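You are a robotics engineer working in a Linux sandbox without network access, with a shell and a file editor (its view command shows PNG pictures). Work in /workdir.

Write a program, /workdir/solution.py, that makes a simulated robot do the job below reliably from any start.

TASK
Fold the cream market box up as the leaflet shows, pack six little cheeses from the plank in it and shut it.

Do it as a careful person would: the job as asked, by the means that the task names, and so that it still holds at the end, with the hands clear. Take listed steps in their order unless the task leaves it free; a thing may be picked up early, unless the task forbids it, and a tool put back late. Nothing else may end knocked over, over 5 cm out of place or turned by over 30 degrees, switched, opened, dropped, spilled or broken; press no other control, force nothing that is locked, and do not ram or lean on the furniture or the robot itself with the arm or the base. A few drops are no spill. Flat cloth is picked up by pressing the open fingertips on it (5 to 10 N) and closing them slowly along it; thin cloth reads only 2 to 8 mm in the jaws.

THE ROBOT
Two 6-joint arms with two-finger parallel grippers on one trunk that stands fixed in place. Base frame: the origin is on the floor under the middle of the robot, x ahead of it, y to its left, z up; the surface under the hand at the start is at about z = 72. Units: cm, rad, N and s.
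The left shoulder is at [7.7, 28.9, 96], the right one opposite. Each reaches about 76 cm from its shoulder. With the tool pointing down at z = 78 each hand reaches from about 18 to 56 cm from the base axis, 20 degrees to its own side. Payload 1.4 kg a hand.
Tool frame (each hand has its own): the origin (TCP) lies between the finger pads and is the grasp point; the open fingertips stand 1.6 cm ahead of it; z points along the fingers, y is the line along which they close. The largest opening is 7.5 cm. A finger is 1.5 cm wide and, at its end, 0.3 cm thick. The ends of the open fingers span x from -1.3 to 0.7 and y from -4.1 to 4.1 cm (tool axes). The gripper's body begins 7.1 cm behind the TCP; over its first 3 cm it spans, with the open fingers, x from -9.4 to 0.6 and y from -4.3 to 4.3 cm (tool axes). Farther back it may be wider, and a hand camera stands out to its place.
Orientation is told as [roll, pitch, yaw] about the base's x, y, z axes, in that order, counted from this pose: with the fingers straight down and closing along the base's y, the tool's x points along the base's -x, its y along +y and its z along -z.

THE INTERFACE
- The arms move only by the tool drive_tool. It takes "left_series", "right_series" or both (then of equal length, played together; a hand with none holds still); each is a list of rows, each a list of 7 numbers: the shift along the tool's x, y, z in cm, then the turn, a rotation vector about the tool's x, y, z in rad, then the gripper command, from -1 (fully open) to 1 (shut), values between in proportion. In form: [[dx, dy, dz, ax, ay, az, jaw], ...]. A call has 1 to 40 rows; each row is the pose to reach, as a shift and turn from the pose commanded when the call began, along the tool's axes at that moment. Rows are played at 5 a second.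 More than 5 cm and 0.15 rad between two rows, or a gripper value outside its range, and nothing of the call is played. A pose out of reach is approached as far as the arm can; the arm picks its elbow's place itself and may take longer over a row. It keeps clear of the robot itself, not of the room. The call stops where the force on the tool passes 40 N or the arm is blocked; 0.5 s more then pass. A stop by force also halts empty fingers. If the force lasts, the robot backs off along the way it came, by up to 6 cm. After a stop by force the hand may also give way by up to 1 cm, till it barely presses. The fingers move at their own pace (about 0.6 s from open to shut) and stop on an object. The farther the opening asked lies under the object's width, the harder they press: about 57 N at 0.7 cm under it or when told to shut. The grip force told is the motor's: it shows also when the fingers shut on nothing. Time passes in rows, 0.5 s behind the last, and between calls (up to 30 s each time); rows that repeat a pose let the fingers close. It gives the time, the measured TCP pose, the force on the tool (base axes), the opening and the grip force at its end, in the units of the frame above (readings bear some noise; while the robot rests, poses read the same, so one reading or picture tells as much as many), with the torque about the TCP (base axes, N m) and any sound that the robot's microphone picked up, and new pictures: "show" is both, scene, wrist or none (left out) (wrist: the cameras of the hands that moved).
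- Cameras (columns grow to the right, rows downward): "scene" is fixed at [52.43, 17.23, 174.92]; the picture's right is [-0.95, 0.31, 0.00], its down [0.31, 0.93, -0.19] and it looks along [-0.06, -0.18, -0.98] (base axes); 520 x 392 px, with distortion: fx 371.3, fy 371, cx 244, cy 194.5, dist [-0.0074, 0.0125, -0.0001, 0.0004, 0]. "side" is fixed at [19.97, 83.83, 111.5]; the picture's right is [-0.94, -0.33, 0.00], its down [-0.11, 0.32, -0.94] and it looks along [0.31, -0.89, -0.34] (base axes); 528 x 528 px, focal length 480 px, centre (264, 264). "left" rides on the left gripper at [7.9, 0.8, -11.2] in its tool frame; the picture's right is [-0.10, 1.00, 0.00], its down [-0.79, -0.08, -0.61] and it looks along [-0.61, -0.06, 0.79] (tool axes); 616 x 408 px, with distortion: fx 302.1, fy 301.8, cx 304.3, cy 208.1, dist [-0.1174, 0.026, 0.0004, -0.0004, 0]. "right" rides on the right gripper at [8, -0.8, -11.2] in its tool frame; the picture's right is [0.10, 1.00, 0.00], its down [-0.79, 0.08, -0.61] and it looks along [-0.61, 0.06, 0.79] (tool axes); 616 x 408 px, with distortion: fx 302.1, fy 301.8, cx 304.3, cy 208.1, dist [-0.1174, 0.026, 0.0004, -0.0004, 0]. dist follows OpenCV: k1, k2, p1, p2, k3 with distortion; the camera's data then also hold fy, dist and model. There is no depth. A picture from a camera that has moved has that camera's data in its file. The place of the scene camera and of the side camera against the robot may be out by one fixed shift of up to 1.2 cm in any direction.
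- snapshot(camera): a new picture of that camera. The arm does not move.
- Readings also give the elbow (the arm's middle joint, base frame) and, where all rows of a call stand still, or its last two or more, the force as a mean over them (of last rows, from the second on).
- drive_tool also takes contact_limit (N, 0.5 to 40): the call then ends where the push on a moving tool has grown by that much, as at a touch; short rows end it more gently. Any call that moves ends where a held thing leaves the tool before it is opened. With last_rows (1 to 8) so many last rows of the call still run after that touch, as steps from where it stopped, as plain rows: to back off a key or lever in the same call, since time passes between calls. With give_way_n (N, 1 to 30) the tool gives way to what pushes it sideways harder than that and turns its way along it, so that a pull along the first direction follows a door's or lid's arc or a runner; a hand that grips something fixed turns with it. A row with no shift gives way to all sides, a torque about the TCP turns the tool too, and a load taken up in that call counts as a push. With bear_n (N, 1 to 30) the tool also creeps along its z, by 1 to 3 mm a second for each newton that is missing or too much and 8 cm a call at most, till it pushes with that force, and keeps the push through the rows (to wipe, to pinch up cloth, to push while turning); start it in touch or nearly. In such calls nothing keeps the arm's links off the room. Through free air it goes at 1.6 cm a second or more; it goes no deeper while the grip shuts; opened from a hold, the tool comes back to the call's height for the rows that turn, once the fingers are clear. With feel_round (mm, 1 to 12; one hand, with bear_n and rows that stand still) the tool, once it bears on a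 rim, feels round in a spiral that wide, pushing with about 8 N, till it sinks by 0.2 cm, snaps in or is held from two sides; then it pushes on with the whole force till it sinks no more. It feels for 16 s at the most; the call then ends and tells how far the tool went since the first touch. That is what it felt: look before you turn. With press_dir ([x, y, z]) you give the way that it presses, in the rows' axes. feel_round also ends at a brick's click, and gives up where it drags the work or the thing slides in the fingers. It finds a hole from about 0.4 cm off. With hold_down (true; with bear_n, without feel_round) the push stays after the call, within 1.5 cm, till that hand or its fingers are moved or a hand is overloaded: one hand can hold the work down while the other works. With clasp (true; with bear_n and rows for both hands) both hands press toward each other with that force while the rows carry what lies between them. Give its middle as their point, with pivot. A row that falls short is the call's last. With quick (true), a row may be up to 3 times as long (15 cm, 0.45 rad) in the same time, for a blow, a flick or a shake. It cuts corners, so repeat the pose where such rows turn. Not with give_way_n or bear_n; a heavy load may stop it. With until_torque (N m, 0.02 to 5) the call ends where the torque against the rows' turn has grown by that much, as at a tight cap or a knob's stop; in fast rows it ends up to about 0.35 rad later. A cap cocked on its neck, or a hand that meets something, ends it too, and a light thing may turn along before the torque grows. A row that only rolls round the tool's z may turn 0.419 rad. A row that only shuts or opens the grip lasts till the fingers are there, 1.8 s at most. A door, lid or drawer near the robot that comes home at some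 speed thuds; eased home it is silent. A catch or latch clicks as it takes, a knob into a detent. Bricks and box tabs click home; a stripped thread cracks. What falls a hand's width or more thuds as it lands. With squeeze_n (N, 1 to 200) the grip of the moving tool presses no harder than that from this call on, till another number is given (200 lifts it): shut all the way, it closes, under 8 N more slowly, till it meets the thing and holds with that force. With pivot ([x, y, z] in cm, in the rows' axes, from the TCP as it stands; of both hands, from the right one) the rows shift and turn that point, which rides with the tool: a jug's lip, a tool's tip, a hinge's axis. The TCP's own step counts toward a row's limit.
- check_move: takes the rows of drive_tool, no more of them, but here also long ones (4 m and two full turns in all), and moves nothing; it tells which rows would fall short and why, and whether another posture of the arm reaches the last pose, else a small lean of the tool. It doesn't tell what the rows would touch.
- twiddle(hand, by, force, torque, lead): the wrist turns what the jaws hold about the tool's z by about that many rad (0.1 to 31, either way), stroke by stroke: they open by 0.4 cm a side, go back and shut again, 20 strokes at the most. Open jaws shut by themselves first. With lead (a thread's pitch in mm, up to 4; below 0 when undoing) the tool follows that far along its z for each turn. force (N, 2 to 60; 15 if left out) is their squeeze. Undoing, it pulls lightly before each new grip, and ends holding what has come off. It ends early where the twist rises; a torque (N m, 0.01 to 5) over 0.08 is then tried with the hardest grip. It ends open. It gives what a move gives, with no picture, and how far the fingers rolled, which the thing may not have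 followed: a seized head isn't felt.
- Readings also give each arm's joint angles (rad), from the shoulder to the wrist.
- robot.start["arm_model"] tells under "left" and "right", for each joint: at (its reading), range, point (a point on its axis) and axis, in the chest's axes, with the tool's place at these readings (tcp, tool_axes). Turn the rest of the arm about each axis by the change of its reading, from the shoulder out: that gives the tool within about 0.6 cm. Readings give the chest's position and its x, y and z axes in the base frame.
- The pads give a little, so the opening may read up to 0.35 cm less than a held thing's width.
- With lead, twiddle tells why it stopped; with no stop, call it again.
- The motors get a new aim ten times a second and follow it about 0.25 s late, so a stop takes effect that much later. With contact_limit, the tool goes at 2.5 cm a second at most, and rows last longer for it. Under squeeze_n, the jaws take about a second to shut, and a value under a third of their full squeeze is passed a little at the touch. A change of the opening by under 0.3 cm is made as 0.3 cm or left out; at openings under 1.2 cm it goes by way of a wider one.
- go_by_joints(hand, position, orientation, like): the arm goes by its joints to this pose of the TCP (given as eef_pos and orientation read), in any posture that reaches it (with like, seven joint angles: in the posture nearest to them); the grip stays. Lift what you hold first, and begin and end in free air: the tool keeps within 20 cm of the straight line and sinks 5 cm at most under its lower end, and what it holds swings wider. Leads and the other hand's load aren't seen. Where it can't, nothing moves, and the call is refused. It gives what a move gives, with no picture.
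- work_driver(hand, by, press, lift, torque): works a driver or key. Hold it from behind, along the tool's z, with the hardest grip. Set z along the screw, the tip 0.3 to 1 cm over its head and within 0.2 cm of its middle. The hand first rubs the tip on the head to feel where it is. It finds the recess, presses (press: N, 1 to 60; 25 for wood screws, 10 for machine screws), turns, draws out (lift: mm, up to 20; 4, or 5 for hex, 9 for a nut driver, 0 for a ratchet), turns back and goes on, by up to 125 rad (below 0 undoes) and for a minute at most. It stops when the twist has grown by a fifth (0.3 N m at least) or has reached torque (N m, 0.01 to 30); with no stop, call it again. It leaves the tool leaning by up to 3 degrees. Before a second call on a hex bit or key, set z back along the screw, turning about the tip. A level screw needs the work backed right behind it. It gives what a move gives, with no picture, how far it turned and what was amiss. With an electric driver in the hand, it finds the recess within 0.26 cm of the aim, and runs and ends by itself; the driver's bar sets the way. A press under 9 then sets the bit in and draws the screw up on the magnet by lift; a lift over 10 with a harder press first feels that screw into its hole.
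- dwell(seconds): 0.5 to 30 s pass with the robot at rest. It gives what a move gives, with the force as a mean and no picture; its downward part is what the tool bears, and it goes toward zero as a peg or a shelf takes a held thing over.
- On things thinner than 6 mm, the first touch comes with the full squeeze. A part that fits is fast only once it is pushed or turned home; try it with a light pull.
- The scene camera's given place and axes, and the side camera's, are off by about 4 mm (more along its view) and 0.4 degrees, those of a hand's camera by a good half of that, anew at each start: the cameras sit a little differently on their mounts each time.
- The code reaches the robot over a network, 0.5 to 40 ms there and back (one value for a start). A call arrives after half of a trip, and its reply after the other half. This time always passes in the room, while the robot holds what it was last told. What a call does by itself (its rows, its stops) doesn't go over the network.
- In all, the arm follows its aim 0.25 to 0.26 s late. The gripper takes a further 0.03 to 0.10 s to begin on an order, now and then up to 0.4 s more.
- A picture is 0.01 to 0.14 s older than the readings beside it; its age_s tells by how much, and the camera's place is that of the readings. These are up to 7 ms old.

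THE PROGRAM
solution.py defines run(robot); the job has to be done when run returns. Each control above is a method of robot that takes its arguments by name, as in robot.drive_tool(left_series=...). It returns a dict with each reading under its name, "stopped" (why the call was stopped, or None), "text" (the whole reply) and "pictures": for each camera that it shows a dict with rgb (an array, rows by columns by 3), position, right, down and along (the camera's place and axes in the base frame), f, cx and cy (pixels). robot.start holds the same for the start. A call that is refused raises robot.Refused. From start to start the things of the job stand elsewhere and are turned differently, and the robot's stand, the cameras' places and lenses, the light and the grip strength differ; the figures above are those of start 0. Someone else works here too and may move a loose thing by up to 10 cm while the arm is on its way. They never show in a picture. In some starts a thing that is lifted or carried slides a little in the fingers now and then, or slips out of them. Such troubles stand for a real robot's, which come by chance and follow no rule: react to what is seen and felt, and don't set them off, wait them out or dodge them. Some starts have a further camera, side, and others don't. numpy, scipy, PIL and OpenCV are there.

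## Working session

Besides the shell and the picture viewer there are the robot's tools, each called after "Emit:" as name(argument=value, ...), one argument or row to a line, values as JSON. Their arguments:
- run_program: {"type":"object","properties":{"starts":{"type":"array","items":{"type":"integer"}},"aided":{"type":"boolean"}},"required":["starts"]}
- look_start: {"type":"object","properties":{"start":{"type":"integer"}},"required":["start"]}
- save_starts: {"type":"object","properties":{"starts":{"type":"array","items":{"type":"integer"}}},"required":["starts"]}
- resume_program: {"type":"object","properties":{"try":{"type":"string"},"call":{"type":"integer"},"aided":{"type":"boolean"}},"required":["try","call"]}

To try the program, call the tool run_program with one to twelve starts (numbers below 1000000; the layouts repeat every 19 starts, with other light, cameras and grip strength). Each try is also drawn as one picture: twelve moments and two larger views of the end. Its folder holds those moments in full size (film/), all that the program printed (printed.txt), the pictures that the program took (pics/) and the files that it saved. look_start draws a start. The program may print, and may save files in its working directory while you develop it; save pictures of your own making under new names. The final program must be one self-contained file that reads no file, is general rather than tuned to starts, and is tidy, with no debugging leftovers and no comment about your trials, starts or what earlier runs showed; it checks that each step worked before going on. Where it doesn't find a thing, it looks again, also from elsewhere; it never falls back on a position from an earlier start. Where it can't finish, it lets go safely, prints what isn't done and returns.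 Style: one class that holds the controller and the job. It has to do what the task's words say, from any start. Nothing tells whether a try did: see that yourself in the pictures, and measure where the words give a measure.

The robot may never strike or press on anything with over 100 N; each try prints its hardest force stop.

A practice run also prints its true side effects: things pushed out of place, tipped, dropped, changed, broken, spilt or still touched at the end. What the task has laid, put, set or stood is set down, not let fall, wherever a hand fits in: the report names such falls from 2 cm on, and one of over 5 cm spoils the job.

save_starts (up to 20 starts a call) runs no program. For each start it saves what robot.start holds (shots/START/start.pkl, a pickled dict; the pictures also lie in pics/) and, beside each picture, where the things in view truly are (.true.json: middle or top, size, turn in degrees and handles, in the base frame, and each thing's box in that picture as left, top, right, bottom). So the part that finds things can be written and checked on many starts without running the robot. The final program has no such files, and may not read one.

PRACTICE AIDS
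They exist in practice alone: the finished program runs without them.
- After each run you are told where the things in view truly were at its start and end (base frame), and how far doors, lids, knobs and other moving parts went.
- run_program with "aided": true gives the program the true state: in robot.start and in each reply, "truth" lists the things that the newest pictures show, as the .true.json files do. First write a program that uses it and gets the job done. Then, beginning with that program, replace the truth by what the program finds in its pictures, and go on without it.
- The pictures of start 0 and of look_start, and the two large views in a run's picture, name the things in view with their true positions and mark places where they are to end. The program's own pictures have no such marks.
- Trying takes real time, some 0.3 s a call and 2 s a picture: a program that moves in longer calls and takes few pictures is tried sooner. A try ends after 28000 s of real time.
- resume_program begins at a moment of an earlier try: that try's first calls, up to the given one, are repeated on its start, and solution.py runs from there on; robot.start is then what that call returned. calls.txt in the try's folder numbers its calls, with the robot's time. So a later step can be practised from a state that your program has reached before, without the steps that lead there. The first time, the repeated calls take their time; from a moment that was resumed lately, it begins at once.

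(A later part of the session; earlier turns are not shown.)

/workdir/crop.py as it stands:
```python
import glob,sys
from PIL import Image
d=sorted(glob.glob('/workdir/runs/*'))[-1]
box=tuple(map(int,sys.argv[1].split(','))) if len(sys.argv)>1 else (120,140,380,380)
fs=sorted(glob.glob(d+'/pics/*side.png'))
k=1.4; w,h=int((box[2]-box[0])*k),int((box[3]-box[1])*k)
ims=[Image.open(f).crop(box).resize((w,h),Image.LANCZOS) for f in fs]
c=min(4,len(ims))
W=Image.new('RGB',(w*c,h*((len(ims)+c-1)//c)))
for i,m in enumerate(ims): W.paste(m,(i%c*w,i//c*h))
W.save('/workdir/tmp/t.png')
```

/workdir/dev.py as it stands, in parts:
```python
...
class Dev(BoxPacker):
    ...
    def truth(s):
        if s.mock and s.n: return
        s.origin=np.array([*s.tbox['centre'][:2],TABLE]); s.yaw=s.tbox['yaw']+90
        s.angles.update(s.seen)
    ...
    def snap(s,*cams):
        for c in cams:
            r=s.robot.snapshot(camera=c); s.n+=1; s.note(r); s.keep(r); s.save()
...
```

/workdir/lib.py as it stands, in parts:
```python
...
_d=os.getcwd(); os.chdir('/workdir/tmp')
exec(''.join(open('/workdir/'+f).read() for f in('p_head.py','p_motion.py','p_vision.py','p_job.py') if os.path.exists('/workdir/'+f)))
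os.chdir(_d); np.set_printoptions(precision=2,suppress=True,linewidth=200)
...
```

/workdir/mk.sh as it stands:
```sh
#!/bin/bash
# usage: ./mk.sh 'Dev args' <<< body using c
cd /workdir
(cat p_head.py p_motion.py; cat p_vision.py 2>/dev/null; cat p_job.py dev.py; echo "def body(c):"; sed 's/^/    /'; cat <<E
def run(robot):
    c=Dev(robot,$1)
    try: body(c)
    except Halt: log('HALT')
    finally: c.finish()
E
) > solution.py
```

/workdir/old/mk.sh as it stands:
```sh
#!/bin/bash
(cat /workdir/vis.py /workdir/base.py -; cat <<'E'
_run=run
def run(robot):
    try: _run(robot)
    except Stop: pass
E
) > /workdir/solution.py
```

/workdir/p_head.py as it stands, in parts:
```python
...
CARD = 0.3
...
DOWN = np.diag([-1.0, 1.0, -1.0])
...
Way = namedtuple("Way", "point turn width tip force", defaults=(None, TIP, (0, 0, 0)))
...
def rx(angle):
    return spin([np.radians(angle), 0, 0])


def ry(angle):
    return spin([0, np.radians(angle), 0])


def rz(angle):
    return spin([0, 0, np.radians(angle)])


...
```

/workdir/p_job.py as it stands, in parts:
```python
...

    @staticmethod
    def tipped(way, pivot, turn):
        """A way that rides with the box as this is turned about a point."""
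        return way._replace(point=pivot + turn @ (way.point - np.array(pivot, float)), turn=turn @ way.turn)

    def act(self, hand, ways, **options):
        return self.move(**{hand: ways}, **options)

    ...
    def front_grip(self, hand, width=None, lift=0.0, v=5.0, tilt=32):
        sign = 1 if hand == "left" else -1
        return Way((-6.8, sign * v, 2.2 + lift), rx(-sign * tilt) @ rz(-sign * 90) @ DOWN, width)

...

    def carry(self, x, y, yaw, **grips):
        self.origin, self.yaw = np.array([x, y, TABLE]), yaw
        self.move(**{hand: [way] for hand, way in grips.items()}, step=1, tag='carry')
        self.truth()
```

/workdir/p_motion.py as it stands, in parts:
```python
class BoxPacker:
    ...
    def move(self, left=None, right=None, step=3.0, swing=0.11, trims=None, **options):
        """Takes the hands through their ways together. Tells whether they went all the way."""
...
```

Emit:
resume_program(
  try="runs/049_start0",
  call=144,
  aided=true,
)

```text
start 0: the program ran to its end; ended at 584 s after 59 calls; force stops 0; side effects: none; picture: runs/050_start0/film.png
truly, at the start (base frame, cm): cream market box middle [41.6, 13.0, 72.1], turned -88.0 degrees; little cheese middle [45.0, -17.7, 74.2], turned 120.0 degrees; cream market box inside top [41.8, 13.0, 72.3], turned -88.0 degrees; little cheese middle [36.8, -17.7, 74.2], turned -5.0 degrees; little cheese middle [36.8, -9.3, 74.2], turned -59.0 degrees; little cheese middle [53.2, -17.7, 74.2], turned 66.0 degrees; little cheese middle [45.0, -9.3, 74.2], turned -162.0 degrees; little cheese middle [53.2, -9.3, 74.2], turned -56.0 degrees; plank middle [45.0, -13.5, 72.5], turned -90.0 degrees; cream market box front wall middle [32.0, 12.6, 72.1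], turned to -0.0 degrees (shut 90.0, open 0.0); cream market box wall top middle [29.2, 12.5, 72.1], turned to 0.0 degrees (shut 90.0, open 0.0); cream market box inner wall middle [26.5, 12.4, 72.1], turned to 0.0 degrees (shut 90.0, open 0.0); cream market box right front ear middle [32.4, 0.5, 72.1], turned to -0.0 degrees (shut 90.0, open 0.0); cream market box right side middle [42.1, 0.9, 72.1], turned to 0.0 degrees (shut 90.0, open 0.0); cream market box left front ear middle [31.4, 24.7, 72.1], turned to -0.0 degrees (shut 90.0, open 0.0); cream market box left side middle [41.2, 25.1, 72.1], turned to -0.0 degrees (shut 90.0, open 0.0)
truly, at the end (base frame, cm): cream market box middle [34.0, 8.5, 72.1], turned -81.0 degrees; little cheese middle [37.9, 8.3, 73.5], turned 36.0 degrees; cream market box inside top [34.2, 8.5, 72.3], turned -81.0 degrees; little cheese middle [37.2, 13.8, 73.5], turned -30.0 degrees; little cheese middle [38.8, 2.6, 73.5], turned 161.0 degrees; little cheese middle [32.0, 7.0, 73.5], turned -125.0 degrees; little cheese middle [31.4, 12.3, 73.5], turned 118.0 degrees; little cheese middle [33.1, 1.3, 73.5], turned -20.0 degrees; cream market box right front ear middle [28.3, 0.8, 74.7], turned to 89.6 degrees (shut 90.0, open 0.0); cream market box right side middle [35.5, -1.1, 74.6], turned to 88.9 degrees (shut 90.0, open 0.0); cream market box wall top middle [27.2, 7.5, 77.1], turned to 80.1 degrees (shut 90.0, open 0.0); cream market box inner wall middle [27.6, 7.5, 74.8], turned to 98.9 degrees (shut 90.0, open 0.0); cream market box front wall middle [26.9, 7.4, 74.6], turned to 89.5 degrees (shut 90.0, open 0.0); cream market box right back ear middle [42.2, 2.7, 74.6], turned to 82.1 degrees (shut 90.0, open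 0.0); cream market box left front ear middle [26.2, 14.2, 74.7], turned to 89.7 degrees (shut 90.0, open 0.0); cream market box back wall middle [43.3, 9.9, 73.2], turned to 26.5 degrees (shut 90.0, open 0.0)
truly, parts that move: cream market box front wall turns from 90 (shut) to 0 (open) degrees: -0 at the start, -0 to 89.6 on the way, 89.5 at the end; cream market box wall top turns from 90 (shut) to 0 (open) degrees: 0 at the start, 0 to 80.8 on the way, 80.1 at the end; cream market box inner wall turns from 90 (shut) to 0 (open) degrees: 0 at the start, 0 to 99.6 on the way, 98.9 at the end; cream market box right front ear turns from 90 (shut) to 0 (open) degrees: -0 at the start, -0 to 89.6 on the way, 89.6 at the end; cream market box right side turns from 90 (shut) to 0 (open) degrees: 0 at the start, 0 to 89 on the way, 88.9 at the end; cream market box left front ear turns from 90 (shut) to 0 (open) degrees: -0 at the start, -0 to 89.7 on the way, 89.7 at the end; cream market box left side turns from 90 (shut) to 0 (open) degrees: -0 at the start, -0 to 88.7 on the way, 88.6 at the end; cream market box right back ear turns from 90 (shut) to 0 (open) degrees: 82.9 at the start, 82.1 to 82.9 on the way, 82.1 at the end
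```

```bash
cd /workdir && ./lg 230
```

```text
/workdir/runs/050_start0
145 over l(23.4 -5.1 1.3) d(0.1 -0.1 0.5) F(0.0 1.4 1.1) w0.19 B(1.3 -1.0)+1/26 LF=153 RLW=92 BW=25 LLW=90 
148 back l(25.5 -5.2 2.6) d(0.2 -0.2 0.3) F(-0.2 -0.1 -0.2) w0.19 B(1.2 -1.0)+1/26 LF=93 RLW=92 LLW=90 BW=26 
149 carry l(25.6 -5.0 2.9) d(0.4 -0.0 0.4) F(-1.5 2.3 0.6) w0.19 B(1.5 -0.9)+2/26 LF=92 RLW=92 LLW=90 BW=26 
150 carry l(25.7 -4.9 3.0) d(0.4 0.1 0.5) F(4.2 -0.4 0.1) w0.19 B(1.5 -0.3)+1/27 LF=93 RLW=92 LLW=90 BW=26 
151 up l(22.6 -4.9 9.3) d(-0.1 0.1 -0.4) F(2.2 -0.3 -0.3) w0.19 B(0.1 -0.5)+1/5 LF=93 L=2 RLW=92 LLW=90 BW=26 
152 off l(21.2 -1.9 13.0) d(0.2 0.0 -0.2) F(0.7 -0.8 -0.4) B(0.1 -0.5)+1/0 LF=92 L=2 RLW=92 LLW=90 BW=26 
153  l(1.8 27.2 22.9) d(0.0 -0.2 -0.1) F(-1.0 0.1 -1.0) B(0.0 0.0)+0/0 LLW=90 
[[36.8, -17.7, 74.2], [36.8, -9.3, 74.2], [45.0, -17.7, 74.2], [45.0, -9.3, 74.2], [53.2, -17.7, 74.2], [53.2, -9.3, 74.2]]
155  r(1.1 -26.6 10.1) d(0.1 -0.2 0.1) F(-0.7 -0.7 0.2) B(0.0 0.0)+0/0 RLW=92 
156 down r(1.0 -26.4 2.4) d(0.1 0.0 0.3) F(0.1 -0.3 1.0) B(0.0 0.0)+0/0 RLW=92 
157 grip r(1.0 -26.4 2.3) d(0.0 0.1 0.2) F(0.9 0.9 0.3) w4.94 B(0.0 0.0)+0/0 RLW=92 
158 lift r(0.7 -26.6 11.5) d(-0.3 -0.1 -0.5) F(-1.6 0.7 -1.6) w4.94 B(0.0 0.0)+0/0 RLW=92 
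159  r(3.8 -0.4 11.2) d(-0.1 -0.4 0.2) F(-2.7 -2.4 0.7) w4.94 B(0.0 0.0)+0/0 BW=26 L=2 
160 above r(3.8 -0.1 3.8) d(-0.1 -0.1 0.2) F(-0.2 -0.2 -0.4) w4.94 B(0.0 0.0)+0/0 BW=26 
161 set r(3.2 -0.1 1.8) d(0.0 -0.1 0.2) F(-1.0 -0.8 1.0) w4.94 B(0.0 0.0)+0/0 BW=26 
162 off r(3.7 -0.2 10.5) d(-0.2 -0.2 -0.5) F(0.5 0.1 -0.8) B(0.0 0.0)+0/0 BW=26 
['(3.7 -0.8 1.5)']
163  r(1.7 -18.0 9.9) d(-0.2 0.1 -0.1) F(1.5 0.1 0.4) B(0.0 0.0)+0/0 RLW=92 
164 down r(1.9 -17.9 2.4) d(0.1 0.1 0.3) F(1.7 0.1 1.4) B(0.0 0.0)+0/0 RLW=92 BW=26 
165 grip r(1.8 -18.1 2.3) d(0.0 -0.0 0.2) F(-0.5 0.1 1.8) w4.90 B(0.0 0.0)+0/0 RLW=92 BW=26 
166 lift r(1.5 -18.1 11.5) d(-0.4 -0.1 -0.5) F(0.2 0.3 -0.3) w4.90 B(0.0 0.0)+0/0 RLW=92 
167  r(3.9 5.9 11.1) d(0.0 -0.3 0.1) F(-2.8 -3.2 -0.3) w4.90 B(0.0 0.0)+0/0 BW=26 LLW=90 L=2 
168 above r(4.3 6.1 4.7) d(0.4 -0.1 1.1) F(-2.4 -2.9 3.5) w4.90 B(0.1 0.2)+0/2 BW=26 LLW=90 
169 set r(3.5 5.4 2.2) d(0.3 -0.1 0.6) F(0.4 0.4 -0.3) w4.90 B(0.2 0.3)+0/0 BW=26 
170 off r(3.8 5.3 10.3) d(-0.1 -0.2 -0.7) F(-2.4 -1.0 -0.1) B(0.3 0.3)+0/0 BW=26 LLW=90 
['(3.7 -0.8 1.5)', '(4.0 4.7 1.5)']
171  r(8.6 -27.5 9.8) d(-0.2 0.1 -0.2) F(1.7 -0.7 0.0) B(0.0 0.0)+0/0 RLW=92 LLW=90 BW=26 
172 down r(9.0 -27.5 2.4) d(0.2 0.1 0.3) F(-0.1 -0.2 0.8) B(0.0 0.0)+0/0 RLW=92 BW=26 L=3 
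173 grip r(8.9 -27.5 2.2) d(0.2 0.1 0.1) F(0.5 0.4 -0.1) w4.94 B(0.0 0.0)+0/0 RLW=92 BW=26 L=3 
174 lift r(8.4 -27.5 11.5) d(-0.4 0.1 -0.5) F(-0.5 0.2 -1.5) w4.94 B(0.0 0.0)+0/0 RLW=92 LLW=90 BW=26 
175  r(3.8 -6.4 11.0) d(-0.1 -0.2 0.0) F(-2.2 -1.6 -0.7) w4.94 B(0.0 0.0)+0/0 RLW=92 BW=26 L=3 
176 above r(4.4 -6.1 4.9) d(0.5 0.1 1.3) F(-0.5 -1.6 3.9) w4.94 B(0.1 -0.0)+0/6 BW=26 RLW=92 
177 set r(3.4 -5.6 2.0) d(0.2 -0.1 0.4) F(-0.4 -0.4 0.1) w4.94 B(0.3 -0.1)+1/0 BW=26 RLW=92 
178 off r(3.6 -5.6 10.5) d(-0.3 -0.1 -0.5) F(0.0 -0.6 -0.1) B(0.6 -0.4)+3/0 BW=26 RLW=92 
['(3.7 -0.8 1.5)', '(4.0 4.7 1.5)', '(3.2 -6.6 1.5)']
179  r(7.9 -19.1 9.8) d(-0.1 0.2 -0.2) F(2.2 1.4 -0.9) B(0.0 0.0)+0/0 RLW=92 BW=26 L=3 LF=92 
180 down r(8.1 -19.1 2.4) d(0.0 0.2 0.3) F(-0.4 -0.0 0.7) B(0.0 0.0)+0/0 RLW=92 BW=26 L=3 
181 grip r(8.0 -19.1 2.2) d(-0.1 0.2 0.1) F(-0.1 -0.4 0.3) w4.94 B(0.0 0.0)+0/0 RLW=92 BW=26 L=3 
182 lift r(7.6 -19.3 11.3) d(-0.5 0.0 -0.7) F(-1.8 -0.9 -0.4) w4.94 B(0.0 0.0)+0/0 RLW=92 BW=26 L=3 LF=92 
183  r(-3.2 -0.0 11.0) d(-0.2 -0.0 0.0) F(1.5 0.8 -0.3) w4.94 B(0.0 0.0)+0/0  
184 above r(-3.0 0.0 3.8) d(-0.0 0.0 0.2) F(-0.7 -0.2 0.2) w4.94 B(0.0 0.0)+0/0  
185 set r(-2.6 -0.3 1.7) d(-0.3 -0.3 0.1) F(0.3 -0.4 0.8) w4.94 B(0.0 0.0)+0/0  
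186 off r(-3.1 -0.2 10.6) d(-0.1 -0.2 -0.4) F(0.8 0.3 -0.3) B(0.0 0.0)+0/0  
['(3.8 -0.8 1.5)', '(4.0 4.7 1.5)', '(3.2 -6.6 1.5)', '(-2.2 -1.2 1.5)']
187  r(14.9 -28.8 10.3) d(0.0 0.1 0.3) F(3.1 0.5 0.3) B(0.0 0.0)+0/0 RLW=92 LLW=90 L=3 LF=92 
188 down r(15.0 -28.7 2.5) d(0.2 0.2 0.4) F(1.1 0.3 0.8) B(0.0 0.0)+0/0 RLW=92 L=3 LLW=90 BW=26 
189 grip r(14.9 -28.7 2.3) d(0.1 0.1 0.2) F(-0.3 -0.1 1.8) w4.90 B(0.0 0.0)+0/0 RLW=92 L=3 LLW=90 BW=26 
190 lift r(14.6 -28.7 11.4) d(-0.3 0.2 -0.6) F(-0.5 0.3 -0.7) w4.90 B(0.0 0.0)+0/0 RLW=92 LLW=90 L=3 LF=92 
191  r(-3.1 6.2 11.1) d(-0.1 -0.0 0.1) F(-1.3 -0.7 -0.7) w4.86 B(0.0 0.0)+0/0 BW=26 
192 above r(-3.1 6.1 3.8) d(-0.1 -0.1 0.2) F(-0.4 -0.8 0.2) w4.75 B(0.0 0.0)+0/0 BW=26 
193 set r(-2.4 5.7 2.2) d(-0.1 0.2 0.6) F(-1.2 -0.9 1.7) w4.75 B(0.0 0.0)+0/0 BW=26 
194 off r(-3.0 5.5 10.6) d(-0.0 -0.0 -0.4) F(0.6 0.5 -1.0) B(0.0 0.0)+0/0 BW=26 
['(3.8 -0.8 1.5)', '(4.0 4.7 1.5)', '(3.2 -6.6 1.5)', '(-2.2 -1.2 1.5)', '(-2.0 4.2 1.5)']
195  r(16.2 -20.4 10.2) d(0.0 0.2 0.2) F(-3.0 -0.4 -0.3) B(0.0 0.0)+0/0 RLW=92 LF=92 L=3 BW=26 
196 down r(16.2 -20.3 2.5) d(0.1 0.3 0.4) F(1.6 0.0 0.3) B(0.0 0.0)+0/0 RLW=92 L=3 BW=26 LF=92 
197 grip r(16.0 -20.5 2.1) d(-0.2 0.1 -0.0) F(0.2 -0.8 0.2) w4.94 B(0.0 0.0)+0/0 RLW=92 L=3 BW=26 LF=92 
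198 lift r(15.8 -20.5 11.1) d(-0.4 0.1 -0.9) F(-0.1 0.9 -0.2) w4.94 B(0.0 0.0)+0/0 RLW=92 LF=92 L=3 BW=26 
199  r(-3.1 -6.7 10.5) d(-0.1 -0.5 -0.5) F(0.9 1.5 -1.1) w4.94 B(0.0 0.0)+0/0 BW=26 
200 above r(-2.8 -5.9 3.9) d(0.2 0.3 0.3) F(-0.4 -0.2 -0.4) w4.98 B(0.0 0.0)+0/0 BW=26 
201 set r(-2.3 -5.5 2.4) d(0.0 0.0 0.8) F(-0.8 -2.0 3.2) w4.98 B(0.0 0.0)+0/0 BW=26 
202 off r(-3.2 -5.6 10.6) d(-0.2 -0.1 -0.4) F(0.1 0.1 -0.1) B(0.0 0.0)+0/0 BW=26 
['(3.8 -0.8 1.5)', '(4.0 4.7 1.5)', '(3.8 -6.6 1.5)', '(-2.2 -1.2 1.5)', '(-2.0 4.2 1.5)', '(-2.0 -7.0 1.5)']
```

View /workdir/runs/050_start0/film.png

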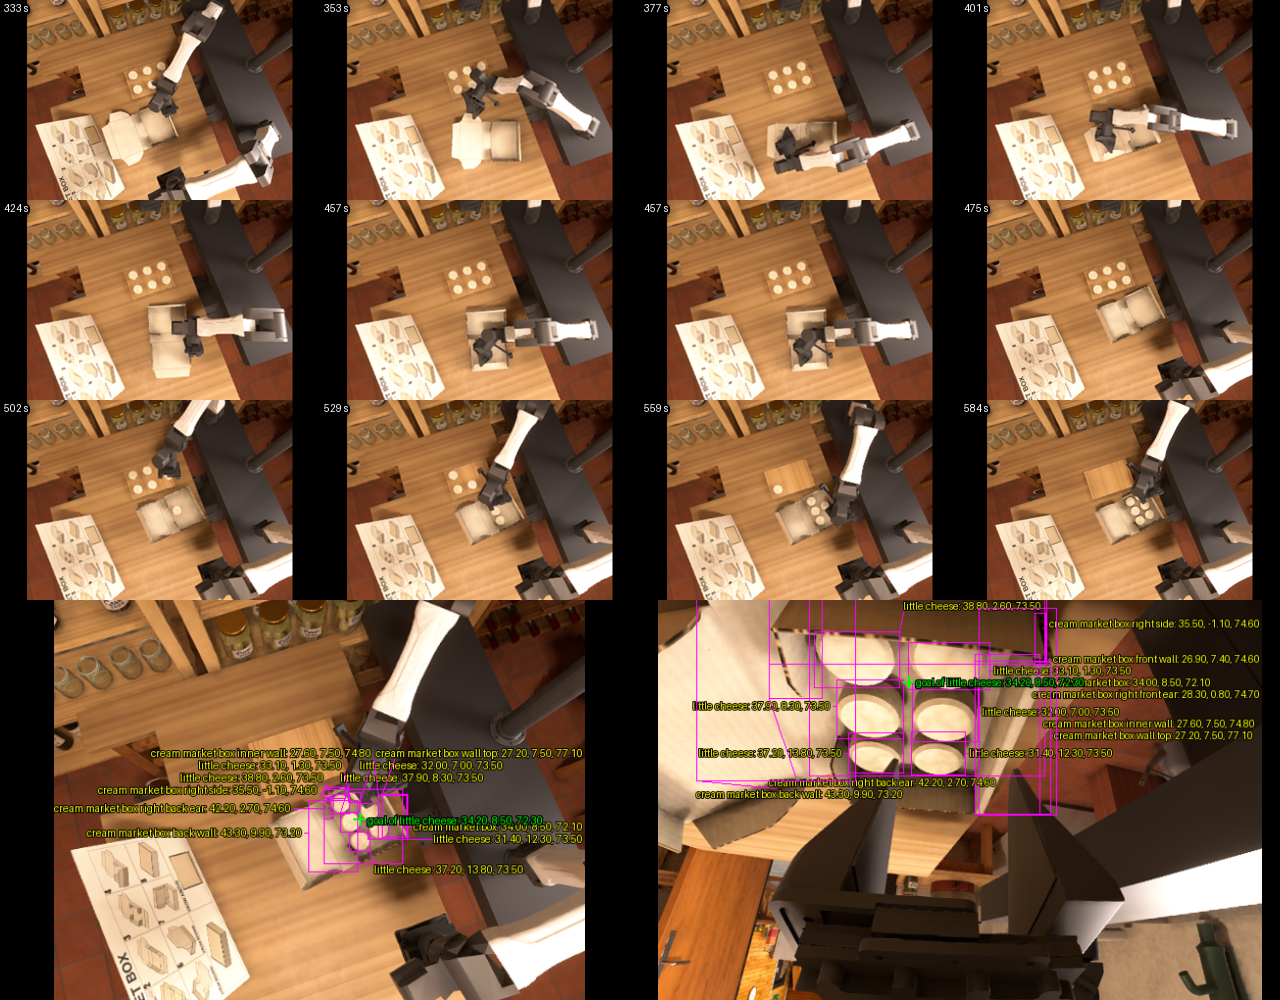

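```bash
cd /workdir && cat dry.py && cat lib.py && cat clear.py | head -60 && python3 - <<'EOF'
import re
s=open('p_job.py').read()
s=s.replace('''    def carry(self, x, y''','''    @staticmethod
    def on_lid(slope, wall, reach, v):
        """A point on the outside of the lid, so far from its hinge."""
        hinge = np.array([7.15, v, CARD / 2]) + ry(-wall) @ (4.95, 0, 0)
        return hinge + ry(-slope) @ (reach, 0, -CARD / 2)

    def carry(self, x, y''')
open('p_job.py','w').write(s)
EOF
./mk.sh 'resume=(50,203)' <<'EOF'
c.truth(); c.hide=('WT','IW','FW','LFE','RFE')
c.move(right=[c.front_grip('right',3,8)]); c.move(right=[c.front_grip('right',3,1)],step=1.5)
c.move(right=[c.front_grip('right',0,1)]*5,squeeze_n=50,tag='front')
side=(0.7,-1.5,-1.8); end=(0.4,0,1.6)
def low(s,b,d,v=9.2,t=68,drop=0): return Way(c.on_lid(s,b,d,v)-(0,0,drop),rx(-t)@DOWN,0,side)
def top(s,b,d,v,t,f=0): return Way(c.on_lid(s,b,d,v),rx(-t)@DOWN,0,end,(0,0,-f))
c.move([low(27,26,11,16,drop=-4)])
c.move([low(27,26,11,15,drop=1.2),low(27,26,11,drop=1.2)],step=1.5,tag='under'); c.snap('side')
c.move([low(40,38,11),low(55,50,11),low(70,62,10.5),low(88,72,10)],step=1.2,tag='up'); c.snap('side')
c.move([top(100,82,9,4,60),top(115,88,7.5,3,55)],step=1,tag='115'); c.snap('side')
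c.move(right=[c.front_grip('right',3,1)]*3+[c.front_grip('right',3,5),c.front_grip('right',3,8,-16)],step=1.5,tag='leave')
c.move([top(130,88,6.5,2,50),top(145,88,6,1,45)],step=1,tag='145'); c.snap('side')
c.move([top(155,85,6,1,45)],step=.6,tag='155')
c.move([top(163,83,6,1,45,1)],step=.6,tag='163'); c.snap('side')
c.move([top(171,84,6,1,45,2)],step=.6,tag='171')
c.move([top(180,88,6,1,45,4)],step=.6,tag='180'); c.snap('side')
EOF
python3 dry.py 0
```

```text
"""dry run of solution.py on ideal arms: catches crashes and rows out of reach"""
import sys,pickle,json,runpy,os,numpy as np
sys.path.insert(0,'/workdir')
from kin import *
n=int(sys.argv[1]) if len(sys.argv)>1 else 0
exec(open('/workdir/clear.py').read())
class K:
    def forward(s,h,q): return ARM[h].fk(q,True)
class Robot:
    class Refused(Exception): pass
    def __init__(s):
        s.start=pickle.load(open(f'/workdir/shots/{n}/start.pkl','rb')); s.start['truth']=json.load(open(f'/workdir/shots/{n}/pics/000_scene.true.json'))['things']
        s.start['mock']=1; s.d=dict(s.start); s.k=0; s.sync(); s.d['truth']=None
    def sync(s):
        s.P={h:(np.array(s.d[h+'_eef_pos']),rpy(*s.d[h+'_orientation'])) for h in ARM}; s.q={h:np.array(s.d[h+'_joint angles'])[[0,1,3,4,5,6]] for h in ARM}
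    def drive_tool(s,**k):
        s.k+=1; s.d=dict(s.d); tr={h:[(s.q[h],s.d[h+'_grip_width'])] for h in ARM}
        for h in ARM:
            rows=k.get(h+'_series')
            if not rows: continue
            assert len(rows)<=40; p0,Q=s.P[h]; bad=0; prev=np.zeros(7); near=99
            for i,r in enumerate(rows):
                r=np.array(r)
                if np.linalg.norm(r[:3]-prev[:3])>5 or (Rot.from_rotvec(prev[3:6]).inv()*Rot.from_rotvec(r[3:6])).magnitude()>.15: print('call',s.k,h,'row',i,'too long')
                prev=r; p,R=p0+Q@r[:3],Q@Rot.from_rotvec(r[3:6]).as_matrix(); s.q[h],e=ARM[h].ik(p,R,s.q[h])
                tr[h].append((s.q[h],(1-r[6])*3.75))
                if e>bad: bad=e; at=(i,p.round(1),s.q[h].round(2))
            if bad>.1: print('call',s.k,h,'short by %.1f'%bad,*at)
            s.P[h]=(p,R); s.d[h+'_eef_pos']=list(p); s.d[h+'_orientation']=list(Rot.from_matrix(R@R0).as_euler('xyz')); s.d[h+'_grip_width']=max(.23,(1-rows[-1][6])*3.75)
            s.d[h+'_joint angles']=list(np.insert(s.q[h],2,0))
        N=max(map(len,tr.values())); W={}
        for i in range(1,N):
            S={h:spheres(K(),h,*tr[h][min(i,len(tr[h])-1)]) for h in ARM}
            for h in ARM:
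                if len(tr[h])>1:
                    g,a=body_gap(*S[h]); W[h]=min(W.get(h,(99,)),(round(g,1),NAMES[a],i))
                    q=tr[h][i][0]; m=np.degrees(np.minimum(q-ARM[h].rng[:,0],ARM[h].rng[:,1]-q)); m[2]-=12; W[h+' joint']=min(W.get(h+' joint',(99,)),(round(m.min()/3,1),'j%d'%m.argmin(),i))
                    X,kk=S[h]; z=X[:,2]-72-np.array([-9,1,2.5,1.5,3.5,4,4,4])[kk]; W[h+' table']=min(W.get(h+' table',(99,)),(round(z.min()+2,1),NAMES[kk[z.argmin()]],i))
            g,a,b=arm_gap(*S['left'],*S['right']); W['arms']=min(W.get('arms',(99,)),(round(g-1,1),NAMES[a]+'-'+NAMES[b],i))
        t=' '.join('%s %.1f %s @%d;'%(h,*w) for h,w in W.items() if w[0]<3)
        if t: print('call',s.k,t)
        s.d['pictures']={}; s.d['text']=''; return s.d
    def setpose(s,reply):
        s.d.update(reply); s.sync(); return s.d
    def dwell(s,**k): s.k+=1; return s.d
    def snapshot(s,camera): s.k+=1; return {'pictures':{},'text':''}
os.makedirs('/workdir/tmp/dry',exist_ok=True); os.chdir('/workdir/tmp/dry')
import warnings; warnings.simplefilter('ignore')
runpy.run_path('/workdir/solution.py')['run'](Robot()); print('dry ok')
import os,pickle,types
_d=os.getcwd(); os.chdir('/workdir/tmp')
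exec(''.join(open('/workdir/'+f).read() for f in('p_head.py','p_motion.py','p_vision.py','p_job.py') if os.path.exists('/workdir/'+f)))
os.chdir(_d); np.set_printoptions(precision=2,suppress=True,linewidth=200)
def make(n=0):
    r=types.SimpleNamespace(start=pickle.load(open(f'/workdir/shots/{n}/start.pkl','rb'))); return BoxPacker(r)
def margin(c,h,ways,full=False):
    """smallest joint margin in degrees (negative: out of reach)"""
    arm=c.arms[h]; rng=arm['range'].copy(); wide=rng+np.array([-.7,.7]); wide[2,0]=.03; arm['range']=wide; worst=(999,)
    for w in ways:
        R=rz(c.yaw)@w.turn; p=c.to_world(w.point)-R@np.array(w.tip)
        s=arm['points'][0]; q=np.array([.5,.9,1.1,1.3,1.57,0]); best=None
        for q0 in(-.6,0,.6):
            q[0]=q0; qq,e=c.inverse(h,p,R,q.copy()); m=np.degrees(np.minimum(qq-rng[:,0],rng[:,1]-qq)); m[2]=np.degrees(rng[2,1]-qq[2]) if qq[2]>.1 else -1
            v=(m.min() if e<.1 else -90,int(m.argmin()),qq)
            if best is None or v[0]>best[0]: best=v
            if v[0]>0: break
        if best[0]<worst[0]: worst=best
    arm['range']=rng
    return worst if full else '%4.0f:%d'%worst[:2]
# sphere model of the robot's self-collision guard (planning aid only)
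NAMES='tip flank rail cam cyl motor wrist fore'.split()
def spheres(c,h,q,w=7.5,mo=3.):
    p,R,P,A=c.forward(h,q); s=1 if h=='left' else -1
    T=[((0,w/2,.5),0),((0,-w/2,.5),0),((-7.5,3.5,-8),1),((-7.5,-3.5,-8),1),((-3,0,-4),0),((-1,4,-9),2),((-1,-4,-9),2),((8.5,.8*s,-11.7),3),((4,.4*s,-13.5),3),((-4.5,0,-12),4),((-4.5,0,-17),4)]
    X=[p+R@np.array(t) for t,_ in T]+[P[4],P[4]-mo*A[4],P[3]]+[P[3]+(P[2]-P[3])*f for f in(.2,.4,.6,.8)]
    return np.array(X),np.array([k for _,k in T]+[5,5,6,7,7,7,7])
def body_gap(X,k):
    r=np.array([0,0,-1,0,.1,1.7,3.1,2.8])
    dx=np.maximum(X[:,0]-20.8,0); dz=np.maximum(np.maximum(80.5-X[:,2],X[:,2]-90.3),0)
    d=np.where((dx>0)|(dz>0),np.hypot(dx,dz),X[:,0]-20.8)-r[k]
    return d.min(),k[d.argmin()]
RAD=np.array([1.8,1.9,1,1.3,2.6,3.7,5,4.3])
def arm_gap(X,k,Y,l,par=None):
    par=RAD if par is None else par
    d=np.linalg.norm(X[:,None]-Y[None],axis=2)-par[k][:,None]-par[l][None]; i,j=np.unravel_index(d.argmin(),d.shape)
    return d[i,j],k[i],l[j]
call 2 right 2.9 flank @4;
call 3 right 2.9 flank @1;
call 11 right 1.5 tip @21; arms -1.0 cam-flank @18;
call 12 arms -3.5 fore-motor @5;
call 14 arms -4.0 fore-motor @2;
call 15 arms -4.4 fore-motor @2;
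call 17 arms -4.9 fore-motor @2;
call 18 arms -5.4 fore-motor @2;
dry ok
```

```bash
cd /workdir && sed -i "s/c.front_grip('right',3,8,-16)/c.front_grip('right',3,10,16)/" solution.py && python3 dry.py 0
```

```text
call 2 right 2.9 flank @4;
call 3 right 2.9 flank @1;
call 11 right 2.9 flank @1;
dry ok
```

Emit:
resume_program(
  try="runs/050_start0",
  call=203,
  aided=true,
)

```text
start 0: the program ran to its end; ended at 608 s after 19 calls; force stops 0; side effects: cheese box back is still touched; cheese box lid is still touched; picture: runs/051_start0/film.png
truly, at the start (base frame, cm): cream market box middle [41.6, 13.0, 72.1], turned -88.0 degrees; little cheese middle [45.0, -17.7, 74.2], turned 120.0 degrees; cream market box inside top [41.8, 13.0, 72.3], turned -88.0 degrees; little cheese middle [36.8, -17.7, 74.2], turned -5.0 degrees; little cheese middle [36.8, -9.3, 74.2], turned -59.0 degrees; little cheese middle [53.2, -17.7, 74.2], turned 66.0 degrees; little cheese middle [45.0, -9.3, 74.2], turned -162.0 degrees; little cheese middle [53.2, -9.3, 74.2], turned -56.0 degrees; plank middle [45.0, -13.5, 72.5], turned -90.0 degrees; cream market box front wall middle [32.0, 12.6, 72.1], turned to -0.0 degrees (shut 90.0, open 0.0); cream market box wall top middle [29.2, 12.5, 72.1], turned to 0.0 degrees (shut 90.0, open 0.0); cream market box inner wall middle [26.5, 12.4, 72.1], turned to 0.0 degrees (shut 90.0, open 0.0); cream market box right front ear middle [32.4, 0.5, 72.1], turned to -0.0 degrees (shut 90.0, open 0.0); cream market box right side middle [42.1, 0.9, 72.1], turned to 0.0 degrees (shut 90.0, open 0.0); cream market box left front ear middle [31.4, 24.7, 72.1], turned to -0.0 degrees (shut 90.0,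 open 0.0); cream market box left side middle [41.2, 25.1, 72.1], turned to -0.0 degrees (shut 90.0, open 0.0)
truly, at the end (base frame, cm): cream market box middle [28.8, 7.0, 72.1], turned -69.0 degrees; little cheese middle [32.9, 7.6, 73.5], turned 48.0 degrees; cream market box inside top [29.0, 7.0, 72.3], turned -69.0 degrees; little cheese middle [31.0, 12.8, 73.5], turned -18.0 degrees; little cheese middle [34.7, 2.3, 73.5], turned 173.0 degrees; little cheese middle [27.2, 5.3, 73.5], turned -115.0 degrees; little cheese middle [25.6, 10.3, 73.5], turned 127.0 degrees; little cheese middle [29.2, -0.2, 73.5], turned -4.0 degrees; cream market box back wall middle [35.9, 9.6, 74.6], turned to 81.6 degrees (shut 90.0, open 0.0); cream market box lid middle [36.4, 9.8, 83.7], turned to 6.2 degrees (shut 90.0, open 0.0); cream market box left back ear middle [32.8, 15.9, 74.7], turned to 88.9 degrees (shut 90.0, open 0.0); cream market box right back ear middle [37.7, 2.9, 74.7], turned to 88.9 degrees (shut 90.0, open 0.0); cream market box left lid wing middle [31.5, 17.8, 84.0], turned to 90.0 degrees (shut 90.0, open 0.0); cream market box left side middle [25.4, 16.0, 74.6], turned to 88.7 degrees (shut 90.0, open 0.0); cream market box right lid wing middle [37.9, 0.6, 84.0], turned to 92.0 degrees (shut 90.0, open 0.0); cream market box lid flap middle [34.8, 9.2, 90.3], turned to 91.6 degrees (shut 90.0, open 0.0)
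truly, parts that move: cream market box front wall turns from 90 (shut) to 0 (open) degrees: -0 at the start, -0 to 89.6 on the way, 89.6 at the end; cream market box wall top turns from 90 (shut) to 0 (open) degrees: 0 at the start, 0 to 80.1 on the way, 80.1 at the end; cream market box inner wall turns from 90 (shut) to 0 (open) degrees: 0 at the start, 0 to 100.3 on the way, 100.3 at the end; cream market box right front ear turns from 90 (shut) to 0 (open) degrees: -0 at the start, -0 to 89.6 on the way, 89.6 at the end; cream market box right side turns from 90 (shut) to 0 (open) degrees: 0 at the start, 0 to 88.9 on the way, 88.7 at the end; cream market box left front ear turns from 90 (shut) to 0 (open) degrees: -0 at the start, -0 to -0 on the way, -0 at the end; cream market box left side turns from 90 (shut) to 0 (open) degrees: -0 at the start, -0 to 88.7 on the way, 88.7 at the end; cream market box lid flap turns from 90 (shut) to 0 (open) degrees: 124.7 at the start, 91.5 to 153.1 on the way, 91.6 at the end
```

```bash
cd /workdir && ./lg 230; python3 crop.py 130,200,430,480
```

```text
/workdir/runs/051_start0
204  r(-6.7 -5.0 10.0) d(0.1 -0.0 -0.2) F(0.1 -0.5 0.8) w4.56 B(0.0 0.0)+0/0 RS=89 RBE=82 LS=89 BW=27 LBE=82 
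205  r(-6.7 -4.9 3.6) d(0.1 0.1 0.4) F(-0.8 0.4 0.1) B(0.0 0.0)+0/0 RS=89 RBE=82 LS=89 BW=27 LBE=82 
206 front r(-6.8 -5.1 3.4) d(-0.0 -0.1 0.2) F(-0.8 -0.6 -0.4) w0.87 B(0.2 0.1)+0/0 RS=89 RBE=82 LS=89 BW=27 LBE=82 
207  l(21.4 16.1 11.3) d(-0.1 0.1 0.1) F(-3.7 -1.3 1.3) B(0.2 0.1)+0/0 RS=89 LLW=90 RBE=82 LF=92 L=4 
208 under l(21.2 9.4 5.6) d(-0.3 0.2 -0.4) F(1.3 1.7 -1.4) B(0.2 0.1)+0/0 LLW=90 RS=89 L=4 LF=92 RBE=82 
210 up l(9.6 9.4 14.8) d(0.4 0.2 -0.1) F(3.8 1.3 -0.2) B(0.2 0.1)+1/0 LLW=90 RS=89 L=11 LF=92 LBE=88 
212 115 l(5.1 3.0 12.3) d(0.8 0.0 0.3) F(1.4 2.2 0.7) B(0.2 0.1)+1/0 L=16 LLW=90 LF=92 RS=89 LBE=90 
214 leave r(-6.7 -15.9 12.1) d(0.1 0.1 -0.1) F(0.1 0.2 -0.2) B(0.1 0.1)+1/0 L=15 LLW=90 LF=92 LBE=90 BW=90 RLW=92 LS=89 RS=89 
215 145 l(3.3 0.9 9.0) d(0.8 -0.1 0.3) F(2.2 0.1 0.4) B(-3.2 -0.2)+9/0 L=9 BW=89 LLW=90 LF=92 LBE=90 RLW=92 RBE=90 RS=89 
217 155 l(3.2 0.9 8.2) d(1.0 -0.1 0.5) F(2.0 0.7 0.3) B(-3.2 -0.2)+9/0 L=9 BW=90 LLW=90 LBE=90 LF=92 RBE=90 RLW=92 LS=89 
218 163 l(2.9 1.1 7.1) d(0.9 0.1 0.1) F(1.5 -0.0 1.2) B(-3.7 -0.3)+10/0 L=8 BW=90 LBE=90 LLW=90 RBE=90 LF=92 RLW=92 LS=89 
220 171 l(2.5 1.4 5.8) d(0.7 0.4 -0.4) F(-0.1 -0.1 1.3) B(-5.3 -0.6)+12/0 L=7 BW=80 LBE=89 LLW=90 RBE=89 LF=92 RLW=92 RS=89 
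221 180 l(2.2 1.6 4.6) d(0.9 0.6 -0.7) F(1.5 1.0 0.8) B(-5.4 -0.6)+12/0 BW=82 L=6 LBE=89 RBE=89 LLW=90 LS=89 RLW=92 LF=92 
```

View /workdir/tmp/t.png

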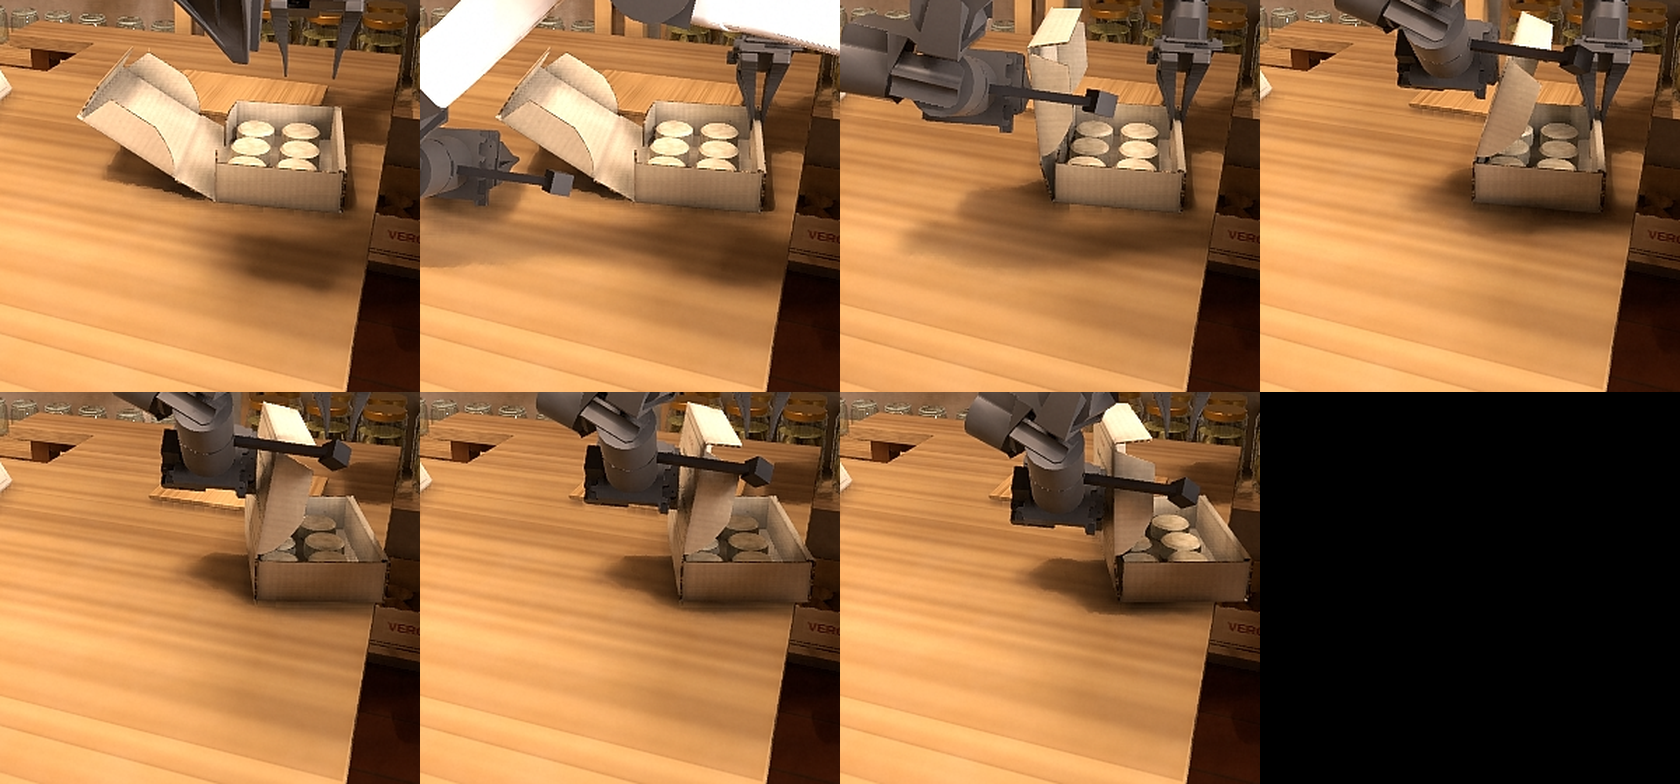

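```bash
cd /workdir && cat crop.py tile.py; ./mk.sh 'resume=(50,203)' <<'EOF'
c.truth(); c.hide=('WT','IW','FW','LFE','RFE','LBE','RBE')
c.move(right=[c.front_grip('right',3,8)]); c.move(right=[c.front_grip('right',3,1)],step=1.5)
c.move(right=[c.front_grip('right',0,1)]*5,squeeze_n=50,tag='front')
c.carry(39,10,25,right=c.front_grip('right',0,1))
c.move(right=[c.front_grip('right',3,1)]*3+[c.front_grip('right',3,5)],step=1.5,tag='leave'); c.truth()
def stop(u,z,v=0): return Way((u,v,z),rx(25)@ry(-22)@rz(90)@DOWN,0,(0,-0.3,1.6))
c.move(right=[stop(-9,8),stop(-9,3),stop(-7.3,3)],step=1.5,tag='stop')
side=(0.7,-1.5,-1.8); end=(0.4,0,1.6)
def low(s,b,d,v=9.2,t=68,drop=0): return Way(c.on_lid(s,b,d,v)-(0,0,drop),rx(-t)@DOWN,0,side)
def top(s,b,d,v,t,f=0,h=0): return Way(c.on_lid(s,b,d,v),rx(-t)@DOWN,0,end,(-h,0,-f))
c.move([low(27,26,11,16,drop=-4)])
c.move([low(27,26,11,15,drop=1.2),low(27,26,11,drop=1.2)],step=1.5,tag='under')
c.move([low(40,38,11),low(55,50,11),low(70,62,10.5,7),low(88,72,10,5.5,75)],step=1.2,tag='up'); c.snap('side'); c.truth()
c.move([top(100,82,10,0,65,0,1.5),top(115,88,9,0,55,.5,2)],step=1,tag='115'); c.truth()
c.move([top(130,90,8,0,50,1.5,2.5),top(145,90,7,0,45,2,2.5)],step=1,tag='145'); c.snap('side'); c.truth()
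c.move([top(155,90,7,0,45,2,2)],step=.6,tag='155')
c.move([top(163,88,7,0,45,2,1)],step=.6,tag='163'); c.snap('side')
EOF
python3 dry.py 0
```

```text
import glob,sys
from PIL import Image
d=sorted(glob.glob('/workdir/runs/*'))[-1]
box=tuple(map(int,sys.argv[1].split(','))) if len(sys.argv)>1 else (120,140,380,380)
fs=sorted(glob.glob(d+'/pics/*side.png'))
k=1.4; w,h=int((box[2]-box[0])*k),int((box[3]-box[1])*k)
ims=[Image.open(f).crop(box).resize((w,h),Image.LANCZOS) for f in fs]
c=min(4,len(ims))
W=Image.new('RGB',(w*c,h*((len(ims)+c-1)//c)))
for i,m in enumerate(ims): W.paste(m,(i%c*w,i//c*h))
W.save('/workdir/tmp/t.png')
import sys
from PIL import Image, ImageDraw
# tile.py out cols scale rot files...
out,cols,sc,rot=sys.argv[1],int(sys.argv[2]),float(sys.argv[3]),int(sys.argv[4])
fs=sys.argv[5:]
ims=[Image.open(f).convert('RGB') for f in fs]
ims=[i.rotate(rot,expand=True).resize((int(i.width*sc),int(i.height*sc)),Image.LANCZOS) for i in ims]
w=max(i.width for i in ims);h=max(i.height for i in ims)
W=Image.new('RGB',(w*cols,h*((len(ims)+cols-1)//cols)))
for k,i in enumerate(ims):
    ImageDraw.Draw(i).text((3,3),fs[k].split('/')[-1],fill=(0,255,0))
    W.paste(i,((k%cols)*w,(k//cols)*h))
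W.save(out)
call 2 right 2.9 flank @4;
call 3 right 2.9 flank @1;
call 6 right 1.3 flank @5;
dry ok
```

Emit:
resume_program(
  try="runs/050_start0",
  call=203,
  aided=true,
)

```text
start 0: the program ran to its end; ended at 610 s after 16 calls; force stops 0; side effects: cheese box front is still touched; cheese box lid is still touched; picture: runs/052_start0/film.png
truly, at the start (base frame, cm): cream market box middle [41.6, 13.0, 72.1], turned -88.0 degrees; little cheese middle [45.0, -17.7, 74.2], turned 120.0 degrees; cream market box inside top [41.8, 13.0, 72.3], turned -88.0 degrees; little cheese middle [36.8, -17.7, 74.2], turned -5.0 degrees; little cheese middle [36.8, -9.3, 74.2], turned -59.0 degrees; little cheese middle [53.2, -17.7, 74.2], turned 66.0 degrees; little cheese middle [45.0, -9.3, 74.2], turned -162.0 degrees; little cheese middle [53.2, -9.3, 74.2], turned -56.0 degrees; plank middle [45.0, -13.5, 72.5], turned -90.0 degrees; cream market box front wall middle [32.0, 12.6, 72.1], turned to -0.0 degrees (shut 90.0, open 0.0); cream market box wall top middle [29.2, 12.5, 72.1], turned to 0.0 degrees (shut 90.0, open 0.0); cream market box inner wall middle [26.5, 12.4, 72.1], turned to 0.0 degrees (shut 90.0, open 0.0); cream market box right front ear middle [32.4, 0.5, 72.1], turned to -0.0 degrees (shut 90.0, open 0.0); cream market box right side middle [42.1, 0.9, 72.1], turned to 0.0 degrees (shut 90.0, open 0.0); cream market box left front ear middle [31.4, 24.7, 72.1], turned to -0.0 degrees (shut 90.0, open 0.0); cream market box left side middle [41.2, 25.1, 72.1], turned to -0.0 degrees (shut 90.0, open 0.0)
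truly, at the end (base frame, cm): cream market box middle [39.4, 8.7, 72.1], turned -71.0 degrees; little cheese middle [43.4, 9.3, 73.5], turned 47.0 degrees; cream market box inside top [39.5, 8.8, 72.3], turned -71.0 degrees; little cheese middle [41.6, 14.6, 73.5], turned -20.0 degrees; little cheese middle [45.0, 3.9, 73.5], turned 171.0 degrees; little cheese middle [37.6, 7.2, 73.5], turned -117.0 degrees; little cheese middle [36.2, 12.3, 73.5], turned 125.0 degrees; little cheese middle [39.4, 1.7, 73.5], turned -6.0 degrees; cream market box wall top middle [32.9, 6.5, 77.1], turned to 79.6 degrees (shut 90.0, open 0.0); cream market box lid middle [40.1, 9.0, 79.2], turned to 71.0 degrees (shut 90.0, open 0.0); cream market box front wall middle [32.6, 6.4, 74.6], turned to 89.5 degrees (shut 90.0, open 0.0); cream market box inner wall middle [33.3, 6.6, 74.8], turned to 99.4 degrees (shut 90.0, open 0.0); cream market box lid flap middle [33.6, 6.7, 79.3], turned to 91.6 degrees (shut 90.0, open 0.0); cream market box left lid wing middle [36.3, 17.4, 77.5], turned to 90.0 degrees (shut 90.0, open 0.0); cream market box back wall middle [46.1, 11.1, 74.6], turned to 90.5 degrees (shut 90.0, open 0.0); cream market box left back ear middle [43.5, 17.6, 74.7], turned to 90.0 degrees (shut 90.0, open 0.0)
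truly, parts that move: cream market box front wall turns from 90 (shut) to 0 (open) degrees: -0 at the start, -0 to 89.6 on the way, 89.5 at the end; cream market box wall top turns from 90 (shut) to 0 (open) degrees: 0 at the start, 0 to 80.1 on the way, 79.6 at the end; cream market box inner wall turns from 90 (shut) to 0 (open) degrees: 0 at the start, 0 to 100.3 on the way, 99.4 at the end; cream market box right front ear turns from 90 (shut) to 0 (open) degrees: -0 at the start, -0 to 89.6 on the way, 89.6 at the end; cream market box right side turns from 90 (shut) to 0 (open) degrees: 0 at the start, 0 to 88.8 on the way, 88.8 at the end; cream market box left front ear turns from 90 (shut) to 0 (open) degrees: -0 at the start, -0 to -0 on the way, -0 at the end; cream market box left side turns from 90 (shut) to 0 (open) degrees: -0 at the start, -0 to 88.6 on the way, 88.6 at the end; cream market box right back ear turns from 90 (shut) to 0 (open) degrees: 82.1 at the start, 82.1 to 82.1 on the way, 82.1 at the end
```

```bash
cd /workdir && ./lg 230; sed -i 's/^k=1.4;/k=float(sys.argv[2]) if len(sys.argv)>2 else 1.4;/' crop.py; python3 crop.py 170,170,410,400 1.3
```

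```text
/workdir/runs/052_start0
204  r(-6.7 -5.0 10.0) d(0.1 -0.0 -0.2) F(1.9 0.8 -0.1) w4.56 B(0.0 0.0)+0/0 RS=89 LS=89 BW=27 
205  r(-6.7 -4.9 3.6) d(0.1 0.1 0.4) F(-1.6 -0.3 0.9) B(0.0 0.0)+0/0 RS=89 LS=89 BW=27 
206 front r(-6.9 -5.0 3.4) d(-0.1 -0.0 0.2) F(-0.7 -0.7 -0.3) w0.87 B(0.1 0.1)+0/0 RS=89 LS=89 BW=27 
207 carry r(-7.2 -5.0 3.3) d(-0.4 0.0 0.1) F(-2.1 -0.3 -0.4) w0.87 B(-0.1 0.4)+0/0 RS=89 LS=89 BW=27 
208 leave r(-7.0 -5.1 6.9) d(-0.2 -0.1 -0.3) F(0.7 -0.8 -1.2) B(0.0 0.0)+0/0 RS=89 LS=89 BW=27 
209 stop r(-7.4 0.0 3.3) d(-0.1 0.0 0.3) F(1.3 1.1 0.1) B(0.0 0.0)+0/0 RS=89 LS=89 
210  l(21.3 16.1 11.3) d(-0.1 0.1 0.1) F(-3.1 0.6 0.6) B(0.0 0.0)+0/0 LLW=90 RS=89 LS=89 LF=92 
211 under l(21.3 9.4 5.5) d(-0.2 0.2 -0.5) F(1.3 0.4 -1.0) B(0.0 0.0)+0/0 LLW=90 L=4 LF=92 RS=89 
212 up l(9.7 5.9 14.7) d(0.6 0.4 -0.2) F(2.5 0.5 -0.5) B(0.0 -1.1)-4/0 LLW=90 L=12 LF=92 
214 115 l(3.4 -0.0 13.5) d(-0.2 -0.0 0.2) F(3.5 -0.2 -0.5) B(-0.0 -0.6)-2/0 L=22 LF=92 LLW=90 RLW=92 
215 145 l(0.1 0.2 9.1) d(-1.4 0.2 -0.2) F(0.0 0.1 1.9) B(0.0 0.0)+0/0 L=59 LF=92 LLW=90 BW=90 
217 155 l(-0.1 0.2 8.1) d(-1.0 0.2 -0.1) F(0.1 -0.3 0.4) B(0.0 0.0)+0/0 L=66 LF=92 LLW=90 BW=90 
218 163 l(0.0 0.2 7.3) d(-0.6 0.2 0.0) F(2.0 0.7 2.3) B(0.0 0.0)+0/0 L=71 LF=92 LLW=90 BW=90 
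```

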